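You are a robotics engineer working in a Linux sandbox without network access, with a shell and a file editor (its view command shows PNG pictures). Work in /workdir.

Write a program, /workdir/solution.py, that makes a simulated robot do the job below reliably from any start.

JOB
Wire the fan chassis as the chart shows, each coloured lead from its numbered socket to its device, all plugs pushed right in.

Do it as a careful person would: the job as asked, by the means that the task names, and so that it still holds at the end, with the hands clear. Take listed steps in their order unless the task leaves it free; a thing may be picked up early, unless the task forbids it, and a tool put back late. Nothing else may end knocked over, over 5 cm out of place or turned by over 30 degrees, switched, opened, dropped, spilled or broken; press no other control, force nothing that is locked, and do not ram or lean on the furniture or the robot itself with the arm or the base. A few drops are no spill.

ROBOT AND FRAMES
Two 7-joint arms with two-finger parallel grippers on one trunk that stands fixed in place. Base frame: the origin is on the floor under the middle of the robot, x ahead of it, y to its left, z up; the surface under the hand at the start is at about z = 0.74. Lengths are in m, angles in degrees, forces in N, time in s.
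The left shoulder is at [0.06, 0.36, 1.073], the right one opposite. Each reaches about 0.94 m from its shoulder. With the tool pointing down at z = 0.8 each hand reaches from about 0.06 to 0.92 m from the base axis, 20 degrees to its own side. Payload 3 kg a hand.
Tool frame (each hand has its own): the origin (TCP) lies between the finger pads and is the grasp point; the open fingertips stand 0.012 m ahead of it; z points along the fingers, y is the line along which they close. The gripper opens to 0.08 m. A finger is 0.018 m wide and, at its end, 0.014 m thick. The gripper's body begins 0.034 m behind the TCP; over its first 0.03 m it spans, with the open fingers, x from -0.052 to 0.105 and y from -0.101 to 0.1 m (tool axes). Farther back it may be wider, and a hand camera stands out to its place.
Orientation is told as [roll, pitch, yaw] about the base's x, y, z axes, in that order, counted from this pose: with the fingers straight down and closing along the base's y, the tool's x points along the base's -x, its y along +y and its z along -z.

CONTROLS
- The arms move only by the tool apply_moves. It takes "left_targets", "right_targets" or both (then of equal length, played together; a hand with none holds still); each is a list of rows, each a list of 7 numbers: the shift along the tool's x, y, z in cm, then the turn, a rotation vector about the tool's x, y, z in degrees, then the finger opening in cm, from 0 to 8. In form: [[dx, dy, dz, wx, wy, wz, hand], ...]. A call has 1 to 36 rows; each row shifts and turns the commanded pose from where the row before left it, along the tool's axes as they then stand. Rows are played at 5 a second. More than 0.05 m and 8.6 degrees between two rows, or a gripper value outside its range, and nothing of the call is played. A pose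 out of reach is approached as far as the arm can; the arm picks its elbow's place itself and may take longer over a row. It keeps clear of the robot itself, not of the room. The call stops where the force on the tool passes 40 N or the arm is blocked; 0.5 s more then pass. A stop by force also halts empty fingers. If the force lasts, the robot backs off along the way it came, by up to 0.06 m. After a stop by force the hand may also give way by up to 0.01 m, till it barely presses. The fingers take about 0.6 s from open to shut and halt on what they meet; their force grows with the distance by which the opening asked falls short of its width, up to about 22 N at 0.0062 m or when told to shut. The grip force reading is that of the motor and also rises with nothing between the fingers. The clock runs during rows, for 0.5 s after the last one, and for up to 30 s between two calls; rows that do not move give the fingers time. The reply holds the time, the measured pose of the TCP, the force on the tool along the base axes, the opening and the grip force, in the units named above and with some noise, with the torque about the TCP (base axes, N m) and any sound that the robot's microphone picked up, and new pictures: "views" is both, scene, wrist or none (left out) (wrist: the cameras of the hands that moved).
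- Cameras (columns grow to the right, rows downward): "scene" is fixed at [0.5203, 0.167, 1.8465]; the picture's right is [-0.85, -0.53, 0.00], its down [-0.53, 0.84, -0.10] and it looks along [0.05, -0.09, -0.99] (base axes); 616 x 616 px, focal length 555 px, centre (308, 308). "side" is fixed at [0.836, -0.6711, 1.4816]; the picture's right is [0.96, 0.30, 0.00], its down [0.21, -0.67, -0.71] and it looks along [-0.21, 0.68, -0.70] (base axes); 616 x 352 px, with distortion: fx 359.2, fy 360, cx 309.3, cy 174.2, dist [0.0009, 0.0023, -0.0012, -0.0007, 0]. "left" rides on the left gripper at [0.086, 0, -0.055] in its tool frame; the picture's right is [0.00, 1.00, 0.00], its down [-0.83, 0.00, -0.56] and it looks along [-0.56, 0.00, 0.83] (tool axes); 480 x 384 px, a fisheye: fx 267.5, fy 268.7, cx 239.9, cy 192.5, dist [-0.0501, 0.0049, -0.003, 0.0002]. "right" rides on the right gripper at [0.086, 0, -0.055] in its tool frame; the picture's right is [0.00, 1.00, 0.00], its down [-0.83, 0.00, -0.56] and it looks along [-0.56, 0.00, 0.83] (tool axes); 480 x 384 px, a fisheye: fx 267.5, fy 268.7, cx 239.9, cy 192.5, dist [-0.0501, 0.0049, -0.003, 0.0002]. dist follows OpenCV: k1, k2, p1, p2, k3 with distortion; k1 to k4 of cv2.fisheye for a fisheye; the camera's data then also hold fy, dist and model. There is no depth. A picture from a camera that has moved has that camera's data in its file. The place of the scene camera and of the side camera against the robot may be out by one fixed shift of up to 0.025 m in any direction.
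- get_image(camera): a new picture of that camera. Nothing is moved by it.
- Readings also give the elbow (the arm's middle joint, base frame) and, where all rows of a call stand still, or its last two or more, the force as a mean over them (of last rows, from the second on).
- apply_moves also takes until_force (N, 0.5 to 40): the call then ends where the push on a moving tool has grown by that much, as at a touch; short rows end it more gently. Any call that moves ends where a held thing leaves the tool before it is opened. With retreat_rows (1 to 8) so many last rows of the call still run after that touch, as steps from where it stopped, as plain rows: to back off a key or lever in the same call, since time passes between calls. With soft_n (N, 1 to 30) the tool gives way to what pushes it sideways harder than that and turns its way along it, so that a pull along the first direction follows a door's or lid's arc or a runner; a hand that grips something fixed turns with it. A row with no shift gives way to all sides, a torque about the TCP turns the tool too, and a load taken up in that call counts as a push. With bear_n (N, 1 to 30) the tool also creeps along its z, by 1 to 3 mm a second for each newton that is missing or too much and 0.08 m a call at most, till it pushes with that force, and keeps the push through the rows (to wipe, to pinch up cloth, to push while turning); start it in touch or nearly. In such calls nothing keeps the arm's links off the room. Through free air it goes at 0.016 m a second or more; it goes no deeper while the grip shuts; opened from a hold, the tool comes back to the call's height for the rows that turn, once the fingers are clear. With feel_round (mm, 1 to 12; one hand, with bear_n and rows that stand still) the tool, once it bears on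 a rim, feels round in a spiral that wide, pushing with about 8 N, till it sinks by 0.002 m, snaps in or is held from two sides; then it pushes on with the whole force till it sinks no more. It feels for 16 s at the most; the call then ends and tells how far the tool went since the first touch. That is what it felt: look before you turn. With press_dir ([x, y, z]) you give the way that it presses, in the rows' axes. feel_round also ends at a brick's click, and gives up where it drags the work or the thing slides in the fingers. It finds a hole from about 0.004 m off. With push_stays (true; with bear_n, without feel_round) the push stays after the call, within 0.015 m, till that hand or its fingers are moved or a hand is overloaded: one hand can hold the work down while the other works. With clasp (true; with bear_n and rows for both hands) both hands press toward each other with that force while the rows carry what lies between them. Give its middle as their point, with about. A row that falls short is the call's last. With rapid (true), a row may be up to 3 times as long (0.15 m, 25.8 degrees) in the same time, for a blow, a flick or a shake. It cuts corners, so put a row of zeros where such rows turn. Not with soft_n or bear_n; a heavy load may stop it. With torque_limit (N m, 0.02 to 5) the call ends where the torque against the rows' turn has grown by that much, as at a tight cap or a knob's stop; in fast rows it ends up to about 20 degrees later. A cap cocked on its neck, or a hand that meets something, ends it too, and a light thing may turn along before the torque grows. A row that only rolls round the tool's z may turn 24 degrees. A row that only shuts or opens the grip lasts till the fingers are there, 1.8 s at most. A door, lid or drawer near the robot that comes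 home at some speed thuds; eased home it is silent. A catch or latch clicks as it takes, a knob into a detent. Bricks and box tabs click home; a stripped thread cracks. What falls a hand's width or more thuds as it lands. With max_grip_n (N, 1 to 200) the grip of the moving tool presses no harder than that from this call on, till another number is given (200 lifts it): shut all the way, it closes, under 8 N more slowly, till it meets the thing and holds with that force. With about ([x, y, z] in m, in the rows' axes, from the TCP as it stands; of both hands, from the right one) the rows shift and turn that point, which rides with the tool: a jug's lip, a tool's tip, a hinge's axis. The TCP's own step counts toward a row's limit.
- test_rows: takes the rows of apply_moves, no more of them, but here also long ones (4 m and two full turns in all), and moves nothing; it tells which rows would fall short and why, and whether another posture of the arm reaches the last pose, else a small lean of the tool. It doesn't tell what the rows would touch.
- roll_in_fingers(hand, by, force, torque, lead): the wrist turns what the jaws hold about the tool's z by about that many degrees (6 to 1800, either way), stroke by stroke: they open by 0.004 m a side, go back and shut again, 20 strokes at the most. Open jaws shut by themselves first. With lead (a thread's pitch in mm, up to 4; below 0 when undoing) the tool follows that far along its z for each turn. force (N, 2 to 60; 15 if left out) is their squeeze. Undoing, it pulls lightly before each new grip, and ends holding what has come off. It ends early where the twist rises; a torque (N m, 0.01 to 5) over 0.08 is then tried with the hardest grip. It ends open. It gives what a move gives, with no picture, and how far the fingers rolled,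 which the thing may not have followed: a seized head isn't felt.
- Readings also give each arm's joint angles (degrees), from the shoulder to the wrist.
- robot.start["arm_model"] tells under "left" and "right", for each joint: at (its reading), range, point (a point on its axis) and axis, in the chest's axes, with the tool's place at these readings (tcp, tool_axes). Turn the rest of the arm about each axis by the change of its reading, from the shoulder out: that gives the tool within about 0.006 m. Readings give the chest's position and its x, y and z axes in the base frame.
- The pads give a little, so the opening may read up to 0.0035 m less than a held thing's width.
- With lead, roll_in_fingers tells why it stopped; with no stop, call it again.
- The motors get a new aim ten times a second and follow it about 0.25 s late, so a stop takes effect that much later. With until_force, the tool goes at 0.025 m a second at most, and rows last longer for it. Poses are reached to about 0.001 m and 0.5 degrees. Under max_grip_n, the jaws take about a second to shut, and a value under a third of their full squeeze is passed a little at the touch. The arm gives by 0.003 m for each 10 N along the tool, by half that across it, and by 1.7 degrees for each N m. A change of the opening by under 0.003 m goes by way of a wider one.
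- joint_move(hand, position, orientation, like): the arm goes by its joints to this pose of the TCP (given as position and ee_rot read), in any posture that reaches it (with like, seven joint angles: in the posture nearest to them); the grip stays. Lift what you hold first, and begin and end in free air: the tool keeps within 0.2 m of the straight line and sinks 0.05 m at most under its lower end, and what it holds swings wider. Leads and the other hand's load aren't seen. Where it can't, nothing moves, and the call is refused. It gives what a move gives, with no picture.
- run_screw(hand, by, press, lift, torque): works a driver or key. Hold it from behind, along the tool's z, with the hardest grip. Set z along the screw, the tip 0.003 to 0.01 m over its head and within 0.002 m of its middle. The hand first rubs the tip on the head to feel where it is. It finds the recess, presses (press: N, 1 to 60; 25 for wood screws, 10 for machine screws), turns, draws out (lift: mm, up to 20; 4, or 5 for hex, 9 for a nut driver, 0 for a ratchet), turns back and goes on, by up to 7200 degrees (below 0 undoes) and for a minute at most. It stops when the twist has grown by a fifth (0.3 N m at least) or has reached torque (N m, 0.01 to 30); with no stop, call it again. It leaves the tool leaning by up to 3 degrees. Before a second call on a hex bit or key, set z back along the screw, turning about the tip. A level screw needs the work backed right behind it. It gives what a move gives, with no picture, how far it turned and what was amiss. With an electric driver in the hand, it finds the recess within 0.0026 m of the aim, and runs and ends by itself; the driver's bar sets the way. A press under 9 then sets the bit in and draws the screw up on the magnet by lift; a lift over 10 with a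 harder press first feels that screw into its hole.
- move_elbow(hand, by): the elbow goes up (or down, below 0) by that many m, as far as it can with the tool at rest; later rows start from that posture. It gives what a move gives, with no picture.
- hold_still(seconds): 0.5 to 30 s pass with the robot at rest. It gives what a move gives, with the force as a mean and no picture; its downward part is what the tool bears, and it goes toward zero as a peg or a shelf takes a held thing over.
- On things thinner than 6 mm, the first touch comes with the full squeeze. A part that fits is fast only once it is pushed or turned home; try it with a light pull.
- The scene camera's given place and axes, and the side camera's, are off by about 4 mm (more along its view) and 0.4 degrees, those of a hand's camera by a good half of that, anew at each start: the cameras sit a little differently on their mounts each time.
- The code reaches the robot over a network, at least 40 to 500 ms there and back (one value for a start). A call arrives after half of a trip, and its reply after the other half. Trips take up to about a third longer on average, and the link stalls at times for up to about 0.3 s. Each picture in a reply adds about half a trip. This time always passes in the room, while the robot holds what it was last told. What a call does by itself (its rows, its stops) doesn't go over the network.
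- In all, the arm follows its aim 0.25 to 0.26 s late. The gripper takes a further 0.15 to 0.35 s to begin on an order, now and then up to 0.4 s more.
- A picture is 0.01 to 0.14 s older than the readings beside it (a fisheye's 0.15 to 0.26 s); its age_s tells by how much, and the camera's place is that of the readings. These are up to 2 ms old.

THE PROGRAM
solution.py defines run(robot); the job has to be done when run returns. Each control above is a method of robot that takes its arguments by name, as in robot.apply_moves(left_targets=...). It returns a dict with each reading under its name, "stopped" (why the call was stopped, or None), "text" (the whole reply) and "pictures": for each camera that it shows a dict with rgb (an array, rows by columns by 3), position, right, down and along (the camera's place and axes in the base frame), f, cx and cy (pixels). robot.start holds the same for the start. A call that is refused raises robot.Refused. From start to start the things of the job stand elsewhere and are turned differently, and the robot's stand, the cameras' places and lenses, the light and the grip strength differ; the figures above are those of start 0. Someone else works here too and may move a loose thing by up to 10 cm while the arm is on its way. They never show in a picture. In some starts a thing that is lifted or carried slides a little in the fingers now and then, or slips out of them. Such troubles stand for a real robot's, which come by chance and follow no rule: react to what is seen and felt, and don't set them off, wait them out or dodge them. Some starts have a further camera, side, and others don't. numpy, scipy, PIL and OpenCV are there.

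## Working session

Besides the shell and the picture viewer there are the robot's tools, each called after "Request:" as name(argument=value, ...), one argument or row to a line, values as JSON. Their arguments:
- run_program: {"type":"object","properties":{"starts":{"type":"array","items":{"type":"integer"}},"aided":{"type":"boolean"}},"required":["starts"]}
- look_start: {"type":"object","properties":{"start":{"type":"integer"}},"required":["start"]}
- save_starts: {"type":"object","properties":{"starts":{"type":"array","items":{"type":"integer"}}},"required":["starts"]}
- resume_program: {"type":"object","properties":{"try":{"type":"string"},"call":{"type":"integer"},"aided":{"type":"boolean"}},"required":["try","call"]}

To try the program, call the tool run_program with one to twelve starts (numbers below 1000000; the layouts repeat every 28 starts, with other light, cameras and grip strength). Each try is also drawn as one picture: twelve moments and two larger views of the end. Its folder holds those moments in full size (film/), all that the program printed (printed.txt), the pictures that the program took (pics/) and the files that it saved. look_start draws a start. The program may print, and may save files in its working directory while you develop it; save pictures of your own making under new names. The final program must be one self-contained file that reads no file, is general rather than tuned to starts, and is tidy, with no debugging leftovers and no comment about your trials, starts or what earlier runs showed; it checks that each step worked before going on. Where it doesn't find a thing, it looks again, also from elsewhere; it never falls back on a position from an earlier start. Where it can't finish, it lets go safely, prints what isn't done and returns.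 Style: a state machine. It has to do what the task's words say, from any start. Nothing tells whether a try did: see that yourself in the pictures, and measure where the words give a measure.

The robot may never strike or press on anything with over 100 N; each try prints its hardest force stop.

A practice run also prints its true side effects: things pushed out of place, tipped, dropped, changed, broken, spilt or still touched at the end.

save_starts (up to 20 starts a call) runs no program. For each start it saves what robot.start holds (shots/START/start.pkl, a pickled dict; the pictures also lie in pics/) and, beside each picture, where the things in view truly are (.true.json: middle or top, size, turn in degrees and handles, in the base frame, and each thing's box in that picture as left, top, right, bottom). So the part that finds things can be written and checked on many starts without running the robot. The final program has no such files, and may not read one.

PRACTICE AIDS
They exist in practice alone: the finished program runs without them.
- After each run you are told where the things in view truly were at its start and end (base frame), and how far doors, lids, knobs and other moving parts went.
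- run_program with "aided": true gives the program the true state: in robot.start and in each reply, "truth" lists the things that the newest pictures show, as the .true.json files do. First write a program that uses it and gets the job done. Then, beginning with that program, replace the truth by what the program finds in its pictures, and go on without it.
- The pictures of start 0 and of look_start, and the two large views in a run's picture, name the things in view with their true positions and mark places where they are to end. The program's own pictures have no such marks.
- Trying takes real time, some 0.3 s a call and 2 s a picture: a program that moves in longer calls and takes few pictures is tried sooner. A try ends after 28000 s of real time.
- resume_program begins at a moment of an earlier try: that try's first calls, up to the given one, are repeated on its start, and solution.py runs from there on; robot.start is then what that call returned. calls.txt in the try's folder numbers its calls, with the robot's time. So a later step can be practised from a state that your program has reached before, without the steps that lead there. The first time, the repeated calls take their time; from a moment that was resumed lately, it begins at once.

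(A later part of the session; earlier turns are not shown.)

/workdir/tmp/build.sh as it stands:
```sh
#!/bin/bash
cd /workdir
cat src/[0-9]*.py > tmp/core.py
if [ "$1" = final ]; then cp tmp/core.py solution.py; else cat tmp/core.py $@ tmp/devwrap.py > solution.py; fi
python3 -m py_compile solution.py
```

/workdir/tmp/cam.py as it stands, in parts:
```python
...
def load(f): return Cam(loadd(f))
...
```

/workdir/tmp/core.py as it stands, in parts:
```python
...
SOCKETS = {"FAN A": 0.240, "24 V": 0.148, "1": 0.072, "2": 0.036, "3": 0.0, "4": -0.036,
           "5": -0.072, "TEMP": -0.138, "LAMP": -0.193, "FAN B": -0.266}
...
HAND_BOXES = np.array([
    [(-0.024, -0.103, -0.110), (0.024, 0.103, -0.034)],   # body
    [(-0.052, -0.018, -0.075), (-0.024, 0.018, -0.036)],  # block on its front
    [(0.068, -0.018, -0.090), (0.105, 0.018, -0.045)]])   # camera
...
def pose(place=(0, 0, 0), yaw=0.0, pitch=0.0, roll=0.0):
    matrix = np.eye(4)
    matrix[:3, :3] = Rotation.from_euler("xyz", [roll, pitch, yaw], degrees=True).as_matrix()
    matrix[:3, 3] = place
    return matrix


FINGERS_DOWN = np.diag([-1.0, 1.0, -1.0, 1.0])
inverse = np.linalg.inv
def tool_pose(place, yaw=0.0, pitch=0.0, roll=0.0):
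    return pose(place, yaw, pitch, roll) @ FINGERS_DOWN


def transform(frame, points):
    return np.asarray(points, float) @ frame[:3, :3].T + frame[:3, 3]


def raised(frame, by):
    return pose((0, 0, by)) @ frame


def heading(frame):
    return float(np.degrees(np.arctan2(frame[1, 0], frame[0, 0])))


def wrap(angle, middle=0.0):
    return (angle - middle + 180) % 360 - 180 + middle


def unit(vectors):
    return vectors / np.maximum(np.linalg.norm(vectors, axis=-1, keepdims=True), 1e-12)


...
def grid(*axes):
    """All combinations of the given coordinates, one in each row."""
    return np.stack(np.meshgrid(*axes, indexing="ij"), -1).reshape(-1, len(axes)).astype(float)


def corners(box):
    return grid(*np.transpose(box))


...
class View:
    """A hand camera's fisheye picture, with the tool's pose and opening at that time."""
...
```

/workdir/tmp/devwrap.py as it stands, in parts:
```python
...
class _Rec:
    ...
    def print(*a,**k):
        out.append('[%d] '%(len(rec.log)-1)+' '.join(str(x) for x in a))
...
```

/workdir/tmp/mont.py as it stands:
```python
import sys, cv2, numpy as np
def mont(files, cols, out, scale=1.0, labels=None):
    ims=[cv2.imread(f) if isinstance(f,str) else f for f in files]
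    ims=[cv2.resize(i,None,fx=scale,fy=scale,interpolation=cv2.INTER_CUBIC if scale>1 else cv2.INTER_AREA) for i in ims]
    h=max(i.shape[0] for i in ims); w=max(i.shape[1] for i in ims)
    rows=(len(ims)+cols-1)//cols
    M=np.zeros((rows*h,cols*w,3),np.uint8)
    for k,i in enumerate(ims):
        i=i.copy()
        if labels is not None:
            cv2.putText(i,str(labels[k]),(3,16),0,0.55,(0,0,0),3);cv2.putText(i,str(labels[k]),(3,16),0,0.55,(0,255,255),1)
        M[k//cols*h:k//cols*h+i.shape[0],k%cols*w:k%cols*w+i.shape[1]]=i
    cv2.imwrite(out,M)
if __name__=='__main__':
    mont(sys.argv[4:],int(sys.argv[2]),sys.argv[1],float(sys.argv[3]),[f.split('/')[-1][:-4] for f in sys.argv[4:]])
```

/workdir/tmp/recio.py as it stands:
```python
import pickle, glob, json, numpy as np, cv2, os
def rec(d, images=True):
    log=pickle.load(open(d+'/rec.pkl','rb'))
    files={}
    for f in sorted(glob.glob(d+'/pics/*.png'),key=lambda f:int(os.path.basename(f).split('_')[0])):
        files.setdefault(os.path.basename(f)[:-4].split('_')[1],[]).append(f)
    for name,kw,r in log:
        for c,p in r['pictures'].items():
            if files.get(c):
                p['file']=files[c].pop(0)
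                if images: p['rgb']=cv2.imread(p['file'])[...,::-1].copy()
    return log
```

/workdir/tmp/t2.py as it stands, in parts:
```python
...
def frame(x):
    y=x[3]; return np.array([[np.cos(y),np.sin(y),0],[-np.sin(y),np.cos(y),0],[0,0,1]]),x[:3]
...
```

```bash
cd /workdir && cat > src/40_arms.py <<'E'
# ---------------------------------------------------------------- moving the arms

UPPER_ARM, FOREARM, FOREARM_KINK = 0.3266, 0.3928, np.radians(12.1)
WRIST_OFFSET, WRIST_TO_TCP = 0.088, 0.207
ROW_TURN, ROWS_PER_CALL = 8.0, 36
WIDE_OPEN = 0.08


class Setback(Exception):
    """A step didn't work out; the hand has to let go and the bench be surveyed anew."""


class Arm:
    def __init__(self, side, start):
        self.side, self.sign = side, 1 if side == "left" else -1
        model = start["arm_model"][side]
        self.shoulder = np.add(start["chest position"], np.dot(model["point"][0], start["chest axes"]))
        self.roll_range = np.array(model["range"][6])
        self.mount = np.zeros(6)
        self.opening = WIDE_OPEN
        self.read(start)

    def read(self, reply):
        self.tool = tool_pose(reply[self.side + "_position"], *reply[self.side + "_ee_rot"][::-1])
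        self.width = reply[self.side + "_grip_width"]
        self.force = np.array(reply.get(self.side + "_mean force", reply[self.side + "_wrist_force"]))

    def view(self, reply):
        return View(reply["pictures"][self.side], self.side, self.tool, self.width, self.mount)

    def posture(self, tool):
        """The wrist's distance from the shoulder and the last joint's angle, with the elbow up."""
        along = tool[:3, 2]
        flange = tool[:3, 3] - WRIST_TO_TCP * along - self.shoulder
        forearm = flange
        for _ in range(3):
            outward = unit(forearm - along * (forearm @ along))
            wrist = flange - WRIST_OFFSET * outward
            stretch = np.linalg.norm(wrist)
            bend = np.arccos(min((stretch ** 2 + FOREARM ** 2 - UPPER_ARM ** 2) / (2 * stretch * FOREARM), 1))
            rise = np.arcsin(wrist[2] / stretch) - bend - FOREARM_KINK
            forearm = np.append(unit(wrist[:2]) * np.cos(rise), np.sin(rise))
        roll = np.degrees(np.arctan2(-outward @ tool[:3, 1], -outward @ tool[:3, 0]))
        return stretch, wrap(self.sign * roll, self.roll_range.mean())

    def reaches(self, tool, spare=0.0):
        stretch, roll = self.posture(tool)
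        return 0.25 < stretch < 0.711 - spare and self.roll_range[0] + 4 < roll < self.roll_range[1] - 4

    def coordinates(self, tool):
        """Place, yaw, pitch and roll, with the yaw counted the way the wrist has to turn to it."""
        roll, pitch, yaw = Rotation.from_matrix((tool @ FINGERS_DOWN)[:3, :3]).as_euler("xyz", degrees=True)
        x, y, _ = tool[:3, 3] - self.shoulder
        middle = np.degrees(np.arctan2(y, x)) + self.sign * self.posture(tool)[1]
        return np.array([*tool[:3, 3], wrap(yaw, middle), pitch, roll])

    def path(self, waypoints, step):
        """Poses through the waypoints, no farther apart than one row may go."""
        poses = list(waypoints[:1])
        for start, end in itertools.pairwise(map(self.coordinates, waypoints)):
            change = np.abs(end - start)
            turn = change[3] + np.linalg.norm(change[4:])
            count = int(np.ceil(max(np.linalg.norm(change[:3]) / step, turn / ROW_TURN, 1)))
            poses += [tool_pose(c[:3], *c[3:]) for c in np.linspace(start, end, count + 1)[1:]]
        return poses

    def rows(self, waypoints, step):
        changes = [inverse(a) @ b for a, b in itertools.pairwise(self.path([self.tool, *waypoints], step))]
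        return [[*(100 * c[:3, 3]), *Rotation.from_matrix(c[:3, :3]).as_rotvec(degrees=True)] for c in changes]


class Arms:
    """Both arms, moved through waypoints in the base frame."""

    def __init__(self, robot):
        self.robot = robot
        self.both = [Arm(side, robot.start) for side in ("left", "right")]

    def other(self, arm):
        return self.both[arm is self.both[0]]

    def move(self, ways, step=0.045, rest=0, look=False, **options):
        """Play the waypoints of one or both arms and `rest` rows more; return the last reply."""
        rows = {arm: arm.rows(waypoints, step) for arm, waypoints in ways.items()}
        count = max(1, max(map(len, rows.values())) + max(rest, 2 * look))
        for first in range(0, count, ROWS_PER_CALL):
            last = min(first + ROWS_PER_CALL, count)
            for arm, own in rows.items():
                options[arm.side + "_targets"] = [[*map(float, row), float(100 * arm.opening)]
                                                  for row in (own + [[0] * 6] * count)[first:last]]
            if look and last == count:
                options["views"] = "wrist"
            reply = self.robot.apply_moves(**options)
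            for arm in self.both:
                arm.read(reply)
            if reply["stopped"] and "until_force" not in options:
                raise Setback(reply["stopped"])
            if reply["stopped"]:
                break
        return reply

    def look(self, ways, **options):
        reply = self.move(ways, look=True, **options)
        return [arm.view(reply) for arm in ways]

    def grip(self, arm, opening):
        arm.opening = opening
        self.move({arm: []}, rest=2)


E
python3 --version; grep -h -i "stop" runs/009_start0/log.txt runs/008_start0/log.txt | cut -c1-250 | head; cat tmp/e4.py; tmp/build.sh final; cat > tmp/t9.py <<'E'
from core import *
from recio import rec
import pickle,os
np.set_printoptions(precision=2,suppress=True,linewidth=200)
st=pickle.load(open('shots/0/start.pkl','rb'))
for d in ('004','005','006','007'):
    if not os.path.exists(f'runs/{d}_start0/rec.pkl'): continue
    L=rec(f'runs/{d}_start0',False); last={}
    for n,kw,r in L:
        for s in ('left','right'):
            if s+'_position' not in r: continue
            a=Arm(s,st); a.read(r); j=np.array(r[s+'_joint angles'])
            if s in last and np.abs(j-last[s]).max()<25: continue
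            last[s]=j; print(d,s,a.coordinates(a.tool),np.array(a.posture(a.tool))*(1000,1),j)
E
python3 tmp/t9.py | head -50
```

```text
Python 3.13.15
def run(robot):
    B=Arm(robot,'left'); A=Arm(robot,'right'); A.grip=0
    S0=o+0.0080*Z-0.036*v; R=tool_axes(yaw+0.5,-12); M=np.array([u,v,Z])
    def probe(dv,dz,ds):
        S=S0+dv*v+dz*Z; print('PROBE',dv,dz)
        r=A.go(S-0.028*u,R,step=0.015,still=1)
        for d in ds:
            r=A.go(S-d*u,R,step=0.002,still=3,until_force=20); print(np.round(1000*M@(A.p-S0),1),np.round(M@r.get('right_mean force',A.f),1),[l for l in r['text'].split('\n') if 'sound' in l or 'heard' in l or 'click' in l])
        return S
    for dv,dz in ((0.003,0),(-0.003,0),(0,0.003),(0,-0.003),(0.0018,0),(-0.0018,0),(0,0.0018),(0,-0.0018)):
        S=probe(dv,dz,(0.025,0.022,0.020)); A.go(S-0.028*u,step=0.002)
    probe(0,0,(0.024,0.022,0.020,0.018,0.016,0.014,0.012,0.010,0.009,0.015,0.016))
    tr(A.pic())
    r=A.go(A.p,grip=2.3,still=3); brief(A,r); tr(A.pic())
    r=A.go(A.p+0.03*Z-0.01*u,still=1); tr(A.pic())
    r=A.go([0.5,-0.3,1.05]); tr(A.pic('scene'))
004 left [ 0.52  0.3   1.07 -0.    0.    0.  ] [426.54   7.64] [  2.9 -13.7   4.5 134.6   1.2  59.    6.7]
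004 right [ 0.63 -0.16  1.07  0.    0.    0.  ] [556.47  19.12] [ 14.6  10.1   4.8 105.8  -0.9  64.2  19.8]
004 right [  0.65   0.11   0.84  10.   -25.1    0.3 ] [606.97  52.4 ] [ 41.   45.9  -3.   92.  -26.4  22.   52.1]
004 right [  0.68   0.11   0.83  50.   -15.    -0.1 ] [649.02 -17.23] [ 20.7  55.6  21.4  77.4 -22.   36.2  -2.6]
004 right [  0.68   0.11   0.83 -30.   -15.3    0.  ] [678.44  80.35] [ 42.8  58.   -4.6  66.  -13.5  51.6  78.5]
004 right [ 0.72  0.12  0.86 -9.3  -4.9  -1.7 ] [718.86  47.91] [36.  74.3  3.9 30.  -8.8 73.8 48.7]
004 right [  0.66   0.13   0.8   -8.9  -29.6   23.  ] [599.52  42.38] [ 45.6  53.8  -9.1  93.9 -13.2  -3.9  58.8]
004 right [  0.66   0.13   0.8   -8.5  -29.7  -27.3 ] [713.13  76.91] [ 59.6  76.5 -27.9  43.7 -11.5  72.8  70.2]
004 right [  0.58  -0.06   0.82 -12.8  -37.8  -10.4 ] [497.8  110.47] [ 84.1  45.5 -50.  124.3 -21.   13.1  83.8]
004 right [  0.66   0.07   0.79 -13.   -37.9  -10.4 ] [630.15  98.63] [ 69.7  60.3 -36.6  87.8 -14.1  31.5  79.7]
004 right [  0.62   0.09   0.83 258.3  -21.4    7.3 ] [ 677.98 -208.22] [ 81.2  98.6 -95.8  62.   78.2  95.5 118.7]
004 right [  0.65  -0.1    0.85   5.2  -16.5  -11.  ] [524.31  49.62] [ 89.5  66.8 -68.4 110.1  65.3  44.4 -10.9]
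005 left [ 0.52  0.3   1.07 -0.    0.    0.  ] [426.54   7.64] [  2.9 -13.7   4.5 134.6   1.2  59.    6.7]
005 right [ 0.63 -0.16  1.07  0.    0.    0.  ] [556.47  19.12] [ 14.6  10.1   4.8 105.8  -0.9  64.2  19.8]
005 right [  0.62  -0.22   0.9   75.4  -25.1   -0.2 ] [463.65 -98.64] [ -6.1  17.4  17.7 127.5  36.8  29.8 -96.3]
005 left [  0.67   0.12   0.85 -91.1  -12.1    0.2 ] [556.76 -85.58] [  4.8  35.4  16.  106.2   4.   35.9 -76.5]
005 left [  0.7    0.08   0.81   9.4  -11.8   -0.3 ] [582.45  43.58] [ 42.2  44.8 -19.5  98.9  13.4  29.   27.4]
005 left [  0.45   0.5    1.05   9.6  -12.    -0.1 ] [332.21 -12.9 ] [ 20.3 -34.5 -40.5 151.5 -27.8  46.9  10. ]
006 left [ 0.52  0.3   1.07 -0.    0.    0.  ] [426.54   7.64] [  2.9 -13.7   4.5 134.6   1.2  59.    6.7]
006 right [ 0.63 -0.16  1.07  0.    0.    0.  ] [556.47  19.12] [ 14.6  10.1   4.8 105.8  -0.9  64.2  19.8]
006 right [  0.62  -0.22   0.9   75.1  -25.2   -0.4 ] [463.06 -98.55] [ -6.   17.4  17.6 127.5  37.   29.5 -96.2]
006 left [  0.67   0.12   0.85 -91.1  -12.     0.2 ] [557.04 -85.32] [  4.9  35.4  16.  106.1   3.8  36.  -76.3]
006 left [  0.7    0.08   0.8   10.   -12.2   -0.3 ] [583.34  44.94] [ 43.2  46.3 -20.6  98.5  15.3  28.2  26.9]
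006 left [  0.45   0.5    1.05   9.8  -12.1   -0.3 ] [327.9  -12.76] [ 22.1 -37.  -42.1 152.  -30.2  48.3  12. ]
007 left [ 0.52  0.3   1.07 -0.    0.    0.  ] [426.54   7.64] [  2.9 -13.7   4.5 134.6   1.2  59.    6.7]
007 right [ 0.63 -0.16  1.07  0.    0.    0.  ] [556.47  19.12] [ 14.6  10.1   4.8 105.8  -0.9  64.2  19.8]
007 left [  0.7    0.3    0.86 -85.1  -24.8    0.1 ] [ 551.65 -110.44] [  -7.8   32.6    9.8  107.4   29.9   41.9 -107.5]
007 right [  0.66  -0.08   0.85  76.4  -11.9   -0.3 ] [554.1 -65.5] [  6.3  36.1  18.7 106.8  -2.5  31.5 -53.3]
007 right [  0.7    0.12   0.78   9.7  -12.    -0.  ] [681.62  33.59] [43.5 63.8 -8.8 64.3  2.8 41.9 28.7]
007 right [  0.73   0.13   0.78   9.7  -11.1   -0.2 ] [716.24  30.24] [39.9 78.5 -8.2 36.   2.9 56.  27.8]
007 right [  0.74   0.12   0.84   9.7  -11.9    0.3 ] [707.7   29.39] [36.8 90.6 -8.9  6.1  3.8 72.7 27.2]
```

```bash
cd /workdir && cat > tmp/xlib.py <<'E'

def truth_plugs(r,col):
    return [t for t in r.get('truth',[]) if t['name']==col+' plug']
def tpose(t):
    return pose(t['centre'],t['yaw']+90)@pose((-0.001,0,0))
def near(r,col,p):
    T=truth_plugs(r,col)
    t=min(T,key=lambda t:np.linalg.norm(t['centre']-p[:3,3])); print('   truth',{k:v for k,v in t.items() if k not in('box','name','size')},[ (c['centre'],c.get('yaw')) for c in r['truth'] if 'chassis' in c['name']]); return tpose(t)
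def gpose(plug,pitch,roll=0,skew=0,gap=0.0045,opening=0.024,back=0.004):
    T=plug@pose((0,0,0),skew,0,roll)@tool_pose((-back,0,0),0,-pitch)
    tips=grid((-0.009,0.009),(-opening/2-0.010,opening/2+0.010),[0.012])
    return raised(T,0.74+gap-transform(T,tips)[:,2].min())
def heard(r): return [l for l in r['text'].split('\n') if 'heard' in l or 'reach' in l]
E
cat > tmp/e5.py <<'E'
def run(robot):
    A=Arms(robot); L,R=A.both
    p=near(robot.start,'white',pose((0.664,-0.072,0.746)))
    A.move({L:[tool_pose((0.5,0.5,1.0))]})
    for pitch,roll,skew,gap in ((12,0,15,0.0045),(12,0,28,0.0045),(12,-10,0,0.0005),(12,-16,0,0.0005),(0,-20,0,0.0005),(0,-25,0,0.0005)):
        print('TEST',pitch,roll,skew,gap)
        g=gpose(p,pitch,roll,skew,gap); R.opening=0.024+0.0003*abs(skew)
        A.look({R:[raised(g,0.06)]})
        A.move({R:[raised(g,0.012)]},step=0.02,rest=1)
        r=A.move({R:[raised(g,-0.004*(roll!=0))]},step=0.002,until_force=3); print('down',r['stopped'],1000*(R.tool[:3,3]-g[:3,3]),R.force)
        R.opening=0; A.look({R:[]},rest=3); print('width',R.width,R.force)
        r=A.move({R:[raised(R.tool,0.03)]},look=True); print('lifted',R.width,R.force); near(r,'white',p)
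        A.move({R:[gpose(pose((0.655,-0.072,0.746),80),pitch,roll if R.width>0.0155 else 0,0,gap+0.002)]},step=0.015)
        A.grip(R,0.026)
        r=A.move({R:[raised(R.tool,0.05)]},look=True); p=near(r,'white',p)
E
tmp/build.sh tmp/xlib.py tmp/e5.py
```

```text
(no output)
```

Request:
run_program(
  starts=[0],
  aided=true,
)

```text
start 0: the program ran to its end; ended at 93 s after 49 calls; force stops 0; side effects: none; picture: runs/010_start0/film.png
truly, at the start (base frame, m): red lead middle [0.56, 0.247, 0.743]; red plug middle [0.577, 0.404, 0.746], turned 2.0 degrees; red plug middle [0.534, 0.089, 0.746], turned 175.0 degrees; blue lead middle [0.592, -0.08, 0.743]; blue plug middle [0.597, 0.08, 0.746], turned -2.0 degrees; blue plug middle [0.586, -0.241, 0.746], turned 178.0 degrees; white lead middle [0.623, -0.228, 0.743]; white plug middle [0.664, -0.072, 0.746], turned -14.0 degrees; white plug middle [0.583, -0.384, 0.746], turned 165.0 degrees; yellow lead middle [0.672, 0.276, 0.743]; yellow plug middle [0.675, 0.437, 0.746], turned -1.0 degrees; yellow plug middle [0.67, 0.115, 0.746], turned 179.0 degrees; black lead middle [0.557, 0.328, 0.744]; black plug middle [0.535, 0.487, 0.746], turned 0.0 degrees; black plug middle [0.586, 0.169, 0.746], turned -175.0 degrees; fan chassis middle [0.811, 0.137, 0.787], turned -80.0 degrees
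truly, at the end (base frame, m): red lead middle [0.56, 0.247, 0.743]; red plug middle [0.577, 0.404, 0.746], turned 2.0 degrees; red plug middle [0.534, 0.089, 0.746], turned 175.0 degrees; blue lead middle [0.592, -0.08, 0.743]; blue plug middle [0.597, 0.08, 0.746], turned -2.0 degrees; blue plug middle [0.586, -0.241, 0.746], turned 178.0 degrees; white lead middle [0.63, -0.228, 0.743]; white plug middle [0.658, -0.07, 0.746], turned -7.0 degrees; white plug middle [0.584, -0.383, 0.746], turned 159.0 degrees; yellow lead middle [0.672, 0.276, 0.743]; yellow plug middle [0.675, 0.437, 0.746], turned -1.0 degrees; yellow plug middle [0.67, 0.115, 0.746], turned 179.0 degrees; black lead middle [0.557, 0.328, 0.744]; black plug middle [0.535, 0.487, 0.746], turned 0.0 degrees; black plug middle [0.586, 0.169, 0.746], turned -175.0 degrees; fan chassis middle [0.811, 0.137, 0.787], turned -80.0 degrees
[46]    truth {'centre': [0.657, -0.071, 0.746], 'yaw': -7.0, 'tilt': 90, 'foot_top_z': [0.74, 0.752]} [([0.811, 0.137, 0.787], -80.0)]
[49]    truth {'centre': [0.658, -0.07, 0.746], 'yaw': -7.0, 'tilt': 90, 'foot_top_z': [0.74, 0.752]} [([0.811, 0.137, 0.787], -80.0)]
```

```bash
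cd /workdir; d=$(ls -d runs/* | tail -1); cat $d/log.txt; ls $d/pics | grep png | tr '\n' ' '
```

```text
[0]    truth {'centre': [0.664, -0.072, 0.746], 'yaw': -14.0, 'tilt': 90, 'foot_top_z': [0.74, 0.752]} [([0.811, 0.137, 0.787], -80.0)]
[1] TEST 12 0 15 0.0045
[4] down None [ 1.1721 -1.7303  0.091 ] [ 0.4  0.5 -0.2]
[5] width 0.0141 [-0.03 -0.07  0.17]
[6] lifted 0.0141 [-0.38  0.05 -0.13]
[6]    truth {'centre': [0.666, -0.072, 0.775], 'yaw': 0.0, 'tilt': 90, 'foot_top_z': [0.768, 0.781]} [([0.811, 0.137, 0.787], -80.0)]
[9]    truth {'centre': [0.656, -0.068, 0.746], 'yaw': -8.0, 'tilt': 90, 'foot_top_z': [0.74, 0.752]} [([0.811, 0.137, 0.787], -80.0)]
[9] TEST 12 0 28 0.0045
[12] down None [ 0.9711 -1.251  -1.209 ] [-0.7  0.3 -0.6]
[13] width 0.0146 [ 0.01 -0.12  0.11]
[14] lifted 0.0146 [0.14 0.01 0.27]
[14]    truth {'centre': [0.656, -0.064, 0.777], 'yaw': 20.0, 'tilt': 90, 'foot_top_z': [0.771, 0.783]} [([0.811, 0.137, 0.787], -80.0)]
[17]    truth {'centre': [0.655, -0.069, 0.746], 'yaw': -3.0, 'tilt': 90, 'foot_top_z': [0.74, 0.752]} [([0.811, 0.137, 0.787], -80.0)]
[17] TEST 12 -10 0 0.0005
[20] down stopped in row 8 (right hand): the force on the tool changed by as much as was asked; the commanded pose now lies on the row's line, as far along as the tool got [-0.5383  0.4931  0.4775] [-0.8 -0.5 -0.6]
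[21] width 0.0147 [-0.16  0.14  0.68]
[22] lifted 0.0147 [ 0.06 -0.09  0.23]
[22]    truth {'centre': [0.656, -0.069, 0.774], 'yaw': -3.0, 'tilt': 90, 'foot_top_z': [0.767, 0.781]} [([0.811, 0.137, 0.787], -80.0)]
[25]    truth {'centre': [0.657, -0.071, 0.746], 'yaw': -7.0, 'tilt': 90, 'foot_top_z': [0.74, 0.752]} [([0.811, 0.137, 0.787], -80.0)]
[25] TEST 12 -16 0 0.0005
[28] down stopped in row 8 (right hand): the force on the tool changed by as much as was asked; the commanded pose now lies on the row's line, as far along as the tool got [0.8093 1.7627 1.0542] [ 0.1  0.5 -0.5]
[29] width 0.0148 [0.04 0.02 0.42]
[30] lifted 0.0148 [-0.2   0.34  0.07]
[30]    truth {'centre': [0.66, -0.072, 0.776], 'yaw': -5.0, 'tilt': 90, 'foot_top_z': [0.77, 0.783]} [([0.811, 0.137, 0.787], -80.0)]
[33]    truth {'centre': [0.656, -0.071, 0.746], 'yaw': -7.0, 'tilt': 90, 'foot_top_z': [0.74, 0.752]} [([0.811, 0.137, 0.787], -80.0)]
[33] TEST 0 -20 0 0.0005
[36] down stopped in row 4 (right hand): the force on the tool changed by as much as was asked; the commanded pose now lies on the row's line, as far along as the tool got [ 1.2093 -0.5373  8.9992] [-0.7  0.2  1.3]
[37] width 0.0 [-0.1   0.01 -0.04]
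[38] lifted 0.0 [-0.13  0.08  0.38]
[38]    truth {'centre': [0.657, -0.071, 0.746], 'yaw': -6.0, 'tilt': 90, 'foot_top_z': [0.74, 0.752]} [([0.811, 0.137, 0.787], -80.0)]
[41]    truth {'centre': [0.656, -0.071, 0.746], 'yaw': -7.0, 'tilt': 90, 'foot_top_z': [0.74, 0.752]} [([0.811, 0.137, 0.787], -80.0)]
[41] TEST 0 -25 0 0.0005
[44] down stopped in row 4 (right hand): the force on the tool changed by as much as was asked; the commanded pose now lies on the row's line, as far along as the tool got [-0.2907 -0.2373  8.2267] [ 0.6  0.2 -0.1]
[45] width 0.0 [-0.01 -0.07 -0.03]
[46] lifted 0.0 [-0.11  0.2   0.39]
[46]    truth {'centre': [0.657, -0.071, 0.746], 'yaw': -7.0, 'tilt': 90, 'foot_top_z': [0.74, 0.752]} [([0.811, 0.137, 0.787], -80.0)]
[49]    truth {'centre': [0.658, -0.07, 0.746], 'yaw': -7.0, 'tilt': 90, 'foot_top_z': [0.74, 0.752]} [([0.811, 0.137, 0.787], -80.0)]
000_left.png 000_right.png 000_scene.png 000_side.png 002_right.png 006_right.png 008_right.png 011_right.png 013_right.png 017_right.png 018_right.png 022_right.png 023_right.png 027_right.png 029_right.png 033_right.png 034_right.png 038_right.png 039_right.png 043_right.png 045_right.png 049_right.png 050_right.png 054_right.png 055_right.png 059_right.png 060_right.png 064_right.png 
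```

```bash
cd /workdir && cd runs/010_start0/pics && python3 ../../../tmp/mont.py ../../../tmp/m.png 3 1 002_right.png 006_right.png 008_right.png 034_right.png 039_right.png 049_right.png
```

```text
(no output)
```

View /workdir/tmp/m.png

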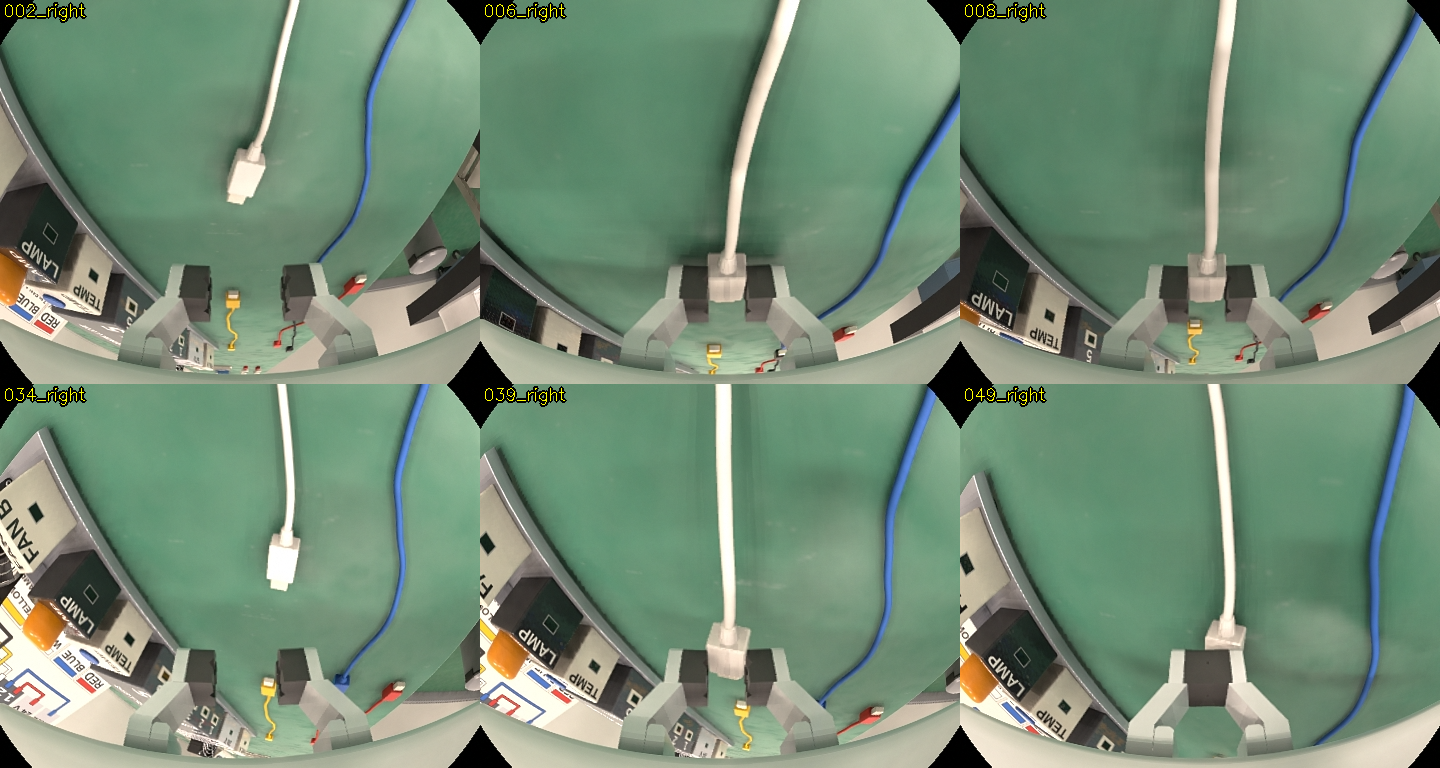

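```bash
cd /workdir && cat >> tmp/xlib.py <<'E'
def gpose(plug,pitch,roll=0,skew=0,gap=0.0045,opening=0.024,back=0.002):
    T=plug@pose((0,0,0),skew,0,roll)@tool_pose((-back,0,0),0,-pitch)@pose((0,0,-0.011))
    tips=grid((-0.009,0.009),(-opening/2-0.010,opening/2+0.010),[0.012])
    return raised(T,0.74+gap-transform(T,tips)[:,2].min())
E
cat > tmp/e6.py <<'E'
def run(robot):
    A=Arms(robot); L,R=A.both
    p=near(robot.start,'white',pose((0.664,-0.072,0.746)))
    R.opening=0.0
    A.move({L:[tool_pose((0.5,0.5,1.0))],R:[tool_pose((0.70,-0.36,0.9))]})
    pts=np.vstack([corners(b) for b in HAND_BOXES]+[grid((-0.009,0.009),(-0.01,0.01),[0.012])])
    for yaw,pitch,roll in ((0,0,0),(90,-25,0),(90,-32,0),(90,-42,0),(0,0,27),(0,0,34),(0,0,45),(0,-15,34),(0,15,34),(90,48,0),(90,60,0)):
        T=pose((0.74,-0.38,0.8),yaw,0,roll)@tool_pose((0,0,0),0,pitch)
        T=raised(T,0.74-transform(T,pts)[:,2].min())
        A.move({R:[raised(R.tool,0.04),raised(T,0.05)]})
        A.move({R:[raised(T,0.014)]},step=0.02,rest=1)
        r=A.move({R:[raised(T,-0.025)]},step=0.002,until_force=3)
        print('PROBE',pitch,roll,bool(r['stopped']),'down dir in tool',-R.tool[2,:3],'height %.4f'%(R.tool[2,3]-0.74),'model gap %.4f'%(transform(R.tool,pts)[:,2].min()-0.74),heard(r))
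    A.move({R:[raised(R.tool,0.1)]})
    for pitch,roll,skew,gap in ((0,-20,0,0.0005),(0,-25,0,0.0005),(12,-20,0,0.0005),(12,0,0,0.0045)):
        print('TEST',pitch,roll,skew,gap)
        g=gpose(p,pitch,roll,skew,gap); R.opening=0.024+0.0003*abs(skew)
        A.move({R:[raised(g,0.06)]})
        A.move({R:[raised(g,0.012)]},step=0.02,rest=1)
        r=A.move({R:[raised(g,-0.004*(roll!=0))]},step=0.002,until_force=3); print('down',bool(r['stopped']),1000*(R.tool[:3,3]-g[:3,3]),R.force)
        A.grip(R,0); print('width',R.width,R.force)
        r=A.move({R:[raised(R.tool,0.03)]},look=True); print('lifted',R.width,R.force); q=near(r,'white',p)
        if roll==0: break
        A.move({R:[gpose(pose((0.655,-0.072,0.746),80),pitch,roll if R.width>0.0155 else 0,0,gap+0.005)]},step=0.015)
        A.grip(R,0.026)
        r=A.move({R:[raised(R.tool,0.05)]},look=True); p=near(r,'white',p)
    inh=inverse(R.tool)@pose(q[:3,3],heading(R.tool@FINGERS_DOWN)); inh[1,3]=0; print('in hand',inh[:3,3])
    C=pose((0.7541,0.1374,0.780),9.69)
    at=lambda x:C@pose((x-0.022,SOCKETS['FAN B'],0))@inverse(inh)
    A.look({R:[raised(at(-0.1),0.03),raised(at(-0.03),0.015)]})
    A.look({R:[at(-0.012)]},step=0.01)
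    A.move({R:[at(-0.004)]},step=0.01,rest=1)
    for x in np.arange(0,0.0145,0.001):
        r=A.move({R:[R.tool@inverse(at(x-(0.001 if x else 0.004)))@at(x)]},step=0.002,rest=2)
        print(1000*(inverse(C)@R.tool@inh)[:3,3]+(22,266,0),R.force@C[:3,:3],heard(r))
    r=A.move({R:[]},look=True); near(r,'white',R.tool)
    for x in np.arange(0,0.012,0.001):
        r=A.move({R:[R.tool@inverse(at(0.001))@at(0)]},step=0.002,rest=2)
        print(1000*(inverse(C)@R.tool@inh)[:3,3]+(22,266,0),R.force@C[:3,:3],heard(r))
    r=A.move({R:[]},look=True); near(r,'white',R.tool)
E
tmp/build.sh tmp/xlib.py tmp/e6.py
```

```text
(no output)
```

Request:
run_program(
  starts=[0],
  aided=true,
)

```text
start 0: the program ran to its end; ended at 180 s after 96 calls; force stops 0; side effects: white lead a is still touched; picture: runs/011_start0/film.png
truly, at the start (base frame, m): red lead middle [0.56, 0.247, 0.743]; red plug middle [0.577, 0.404, 0.746], turned 2.0 degrees; red plug middle [0.534, 0.089, 0.746], turned 175.0 degrees; blue lead middle [0.592, -0.08, 0.743]; blue plug middle [0.597, 0.08, 0.746], turned -2.0 degrees; blue plug middle [0.586, -0.241, 0.746], turned 178.0 degrees; white lead middle [0.623, -0.228, 0.743]; white plug middle [0.664, -0.072, 0.746], turned -14.0 degrees; white plug middle [0.583, -0.384, 0.746], turned 165.0 degrees; yellow lead middle [0.672, 0.276, 0.743]; yellow plug middle [0.675, 0.437, 0.746], turned -1.0 degrees; yellow plug middle [0.67, 0.115, 0.746], turned 179.0 degrees; black lead middle [0.557, 0.328, 0.744]; black plug middle [0.535, 0.487, 0.746], turned 0.0 degrees; black plug middle [0.586, 0.169, 0.746], turned -175.0 degrees; fan chassis middle [0.811, 0.137, 0.787], turned -80.0 degrees
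truly, at the end (base frame, m): red lead middle [0.56, 0.247, 0.743]; red plug middle [0.577, 0.404, 0.746], turned 2.0 degrees; red plug middle [0.534, 0.089, 0.746], turned 175.0 degrees; blue lead middle [0.592, -0.081, 0.743]; blue plug middle [0.597, 0.08, 0.746], turned -2.0 degrees; blue plug middle [0.583, -0.241, 0.746], turned 173.0 degrees; white lead middle [0.662, -0.221, 0.755]; white plug middle [0.78, -0.128, 0.78], turned -80.0 degrees; white plug middle [0.592, -0.36, 0.746], turned 157.0 degrees; yellow lead middle [0.672, 0.276, 0.743]; yellow plug middle [0.675, 0.437, 0.746], turned -1.0 degrees; yellow plug middle [0.67, 0.115, 0.746], turned 179.0 degrees; black lead middle [0.557, 0.328, 0.744]; black plug middle [0.535, 0.487, 0.746], turned 0.0 degrees; black plug middle [0.586, 0.169, 0.746], turned -175.0 degrees; fan chassis middle [0.811, 0.137, 0.787], turned -80.0 degrees
[95] [ 2.1592 -0.3213 -0.3095] [ 0.4693 -1.47   -2.19  ] ['heard: pop']
[96]    truth {'centre': [0.78, -0.128, 0.78], 'yaw': -80.0, 'tilt': 90, 'foot_top_z': [0.774, 0.786]} [([0.811, 0.137, 0.787], -80.0)]
```

```bash
cd /workdir; d=$(ls -d runs/* | tail -1); cat $d/log.txt; ls $d/pics | grep png | tr '\n' ' '
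```

```text
[0]    truth {'centre': [0.664, -0.072, 0.746], 'yaw': -14.0, 'tilt': 90, 'foot_top_z': [0.74, 0.752]} [([0.811, 0.137, 0.787], -80.0)]
[4] PROBE 0 0 True down dir in tool [-0. -0.  1.] height 0.0123 model gap 0.0003 []
[7] PROBE -25 0 True down dir in tool [ 0.4226 -0.0016  0.9063] height 0.0149 model gap 0.0002 []
[10] PROBE -32 0 True down dir in tool [0.5299 0.003  0.848 ] height 0.0151 model gap -0.0024 []
[13] PROBE -42 0 True down dir in tool [ 0.6665 -0.0039  0.7455] height 0.0271 model gap -0.0094 []
[16] PROBE 0 27 True down dir in tool [ 0.0052 -0.4555  0.8902] height 0.0172 model gap 0.0004 []
[19] PROBE 0 34 True down dir in tool [-0.     -0.5563  0.831 ] height 0.0230 model gap -0.0060 []
[22] PROBE 0 45 True down dir in tool [-0.0052 -0.7059  0.7083] height 0.0417 model gap -0.0070 []
[25] PROBE -15 34 True down dir in tool [ 0.2164 -0.5572  0.8017] height 0.0270 model gap -0.0083 []
[28] PROBE 15 34 True down dir in tool [-0.2198 -0.5568  0.8011] height 0.0264 model gap -0.0090 []
[31] PROBE 48 0 True down dir in tool [-0.7443  0.0035  0.6678] height 0.0149 model gap 0.0002 []
[34] PROBE 60 0 True down dir in tool [-0.8669  0.0009  0.4985] height 0.0225 model gap -0.0046 []
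[35] TEST 0 -20 0 0.0005
[38] down True [-0.0238 -0.2993  0.9992] [ 0.  -0.1  0.6]
[39] width 0.0 [-0.6  -0.22  3.63]
[40] lifted 0.0 [-0.12  0.03  0.19]
[40]    truth {'centre': [0.672, -0.074, 0.746], 'yaw': -17.0, 'tilt': 90, 'foot_top_z': [0.74, 0.752]} [([0.811, 0.137, 0.787], -80.0)]
[43]    truth {'centre': [0.674, -0.075, 0.746], 'yaw': -19.0, 'tilt': 90, 'foot_top_z': [0.74, 0.752]} [([0.811, 0.137, 0.787], -80.0)]
[43] TEST 0 -25 0 0.0005
[46] down True [0.3722 0.3231 1.7267] [ 0.1  0.1 -0.9]
[47] width 0.0 [-0.34 -0.47  1.45]
[48] lifted 0.0 [-0.32 -0.08  0.29]
[48]    truth {'centre': [0.683, -0.078, 0.746], 'yaw': -21.0, 'tilt': 90, 'foot_top_z': [0.74, 0.752]} [([0.811, 0.137, 0.787], -80.0)]
[51]    truth {'centre': [0.694, -0.082, 0.746], 'yaw': -29.0, 'tilt': 90, 'foot_top_z': [0.74, 0.752]} [([0.811, 0.137, 0.787], -80.0)]
[51] TEST 12 -20 0 0.0005
[54] down True [ 0.5818 -0.36    1.2873] [-0.5 -1.3  1.3]
[55] width 0.0 [-0.18  0.17  0.43]
[56] lifted 0.0 [-0.13  0.15  0.53]
[56]    truth {'centre': [0.717, -0.095, 0.746], 'yaw': -41.0, 'tilt': 90, 'foot_top_z': [0.74, 0.752]} [([0.811, 0.137, 0.787], -80.0)]
[59]    truth {'centre': [0.717, -0.095, 0.746], 'yaw': -41.0, 'tilt': 90, 'foot_top_z': [0.74, 0.752]} [([0.811, 0.137, 0.787], -80.0)]
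[59] TEST 12 0 0 0.0045
[62] down False [-0.9314 -0.2098 -0.709 ] [0.  0.6 0.5]
[63] width 0.0145 [ 0.1  -0.07 -0.06]
[64] lifted 0.0145 [-0.08 -0.08  0.59]
[64]    truth {'centre': [0.717, -0.094, 0.776], 'yaw': -41.0, 'tilt': 90, 'foot_top_z': [0.77, 0.782]} [([0.811, 0.137, 0.787], -80.0)]
[64] in hand [-0.0027  0.      0.0126]
[68] [ 0.0617  0.3539 -0.3004] [0.063  0.1313 0.05  ] []
[69] [ 0.9177  0.6135 -0.3004] [-0.2577 -0.3212 -0.05  ] []
[70] [ 1.5977  0.0845 -0.1186] [-1.695   0.4112 -2.06  ] []
[71] [ 2.3694 -0.1578 -0.4186] [-3.0709 -0.3988 -2.26  ] []
[72] [ 3.7495 -0.3844 -0.4186] [-3.0832 -0.1735 -2.57  ] []
[73] [ 4.0826 -0.3454 -0.5095] [-3.804  -0.3548 -1.16  ] []
[74] [ 5.0202 -0.2012 -0.3095] [-5.707  -0.9835 -0.88  ] []
[75] [ 5.5093 -0.1868 -0.3186] [-7.6974 -0.8769 -0.3   ] []
[76] [ 5.8661 -0.3527 -0.1277] [-9.3809 -1.7054  0.28  ] []
[77] [ 7.3952 -0.3315 -0.6276] [-9.9706 -2.0105  0.34  ] []
[78] [ 8.9075 -0.3868 -0.2276] [-8.3699 -1.7258  0.52  ] []
[79] [ 9.635  -0.4061  0.0814] [-8.4452 -1.6318  0.67  ] ['heard: snap']
[80] [ 9.7335 -0.4229  0.0814] [-8.1401 -1.8056  0.85  ] []
[81] [10.4534 -0.2229 -0.2277] [-11.9072  -0.7566   1.14  ] []
[82] [10.5313 -0.2618 -0.2367] [-16.1964  -1.9923   2.36  ] []
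[83]    truth {'centre': [0.788, -0.127, 0.78], 'yaw': -80.0, 'tilt': 89, 'foot_top_z': [0.774, 0.786]} [([0.811, 0.137, 0.787], -80.0)]
[84] [10.552  -0.2398 -0.2277] [-12.1722  -0.823    1.47  ] []
[85] [10.5726 -0.2398 -0.3186] [-7.847  -1.2774  0.67  ] []
[86] [10.4947 -0.2229 -0.3095] [-4.4762 -0.311  -0.36  ] []
[87] [10.4984 -0.3215 -0.3004] [-0.9526  0.2438 -0.93  ] []
[88] [10.4984 -0.3215 -0.3004] [ 0.0161 -0.4998 -0.47  ] []
[89] [10.4411 -0.2734 -0.382 ] [ 7.2115  0.2295 -2.28  ] []
[90] [10.363  -0.2878 -0.3727] [ 8.0135 -0.6582 -2.34  ] []
[91] [ 9.0885 -0.3816 -0.0912] [ 7.651  -0.0485 -4.17  ] []
[92] [ 7.7566 -0.4585 -0.4912] [ 7.6741 -0.4481 -4.16  ] []
[93] [ 4.2186 -0.2637 -0.1004] [ 2.7754 -0.7377 -2.52  ] []
[94] [ 4.2186 -0.2637 -0.0004] [ 3.1743 -0.8971 -2.48  ] []
[95] [ 2.1592 -0.3213 -0.3095] [ 0.4693 -1.47   -2.19  ] ['heard: pop']
[96]    truth {'centre': [0.78, -0.128, 0.78], 'yaw': -80.0, 'tilt': 90, 'foot_top_z': [0.774, 0.786]} [([0.811, 0.137, 0.787], -80.0)]
000_left.png 000_right.png 000_scene.png 000_side.png 054_right.png 058_right.png 064_right.png 068_right.png 074_right.png 078_right.png 084_right.png 085_right.png 087_right.png 107_right.png 122_right.png 
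```

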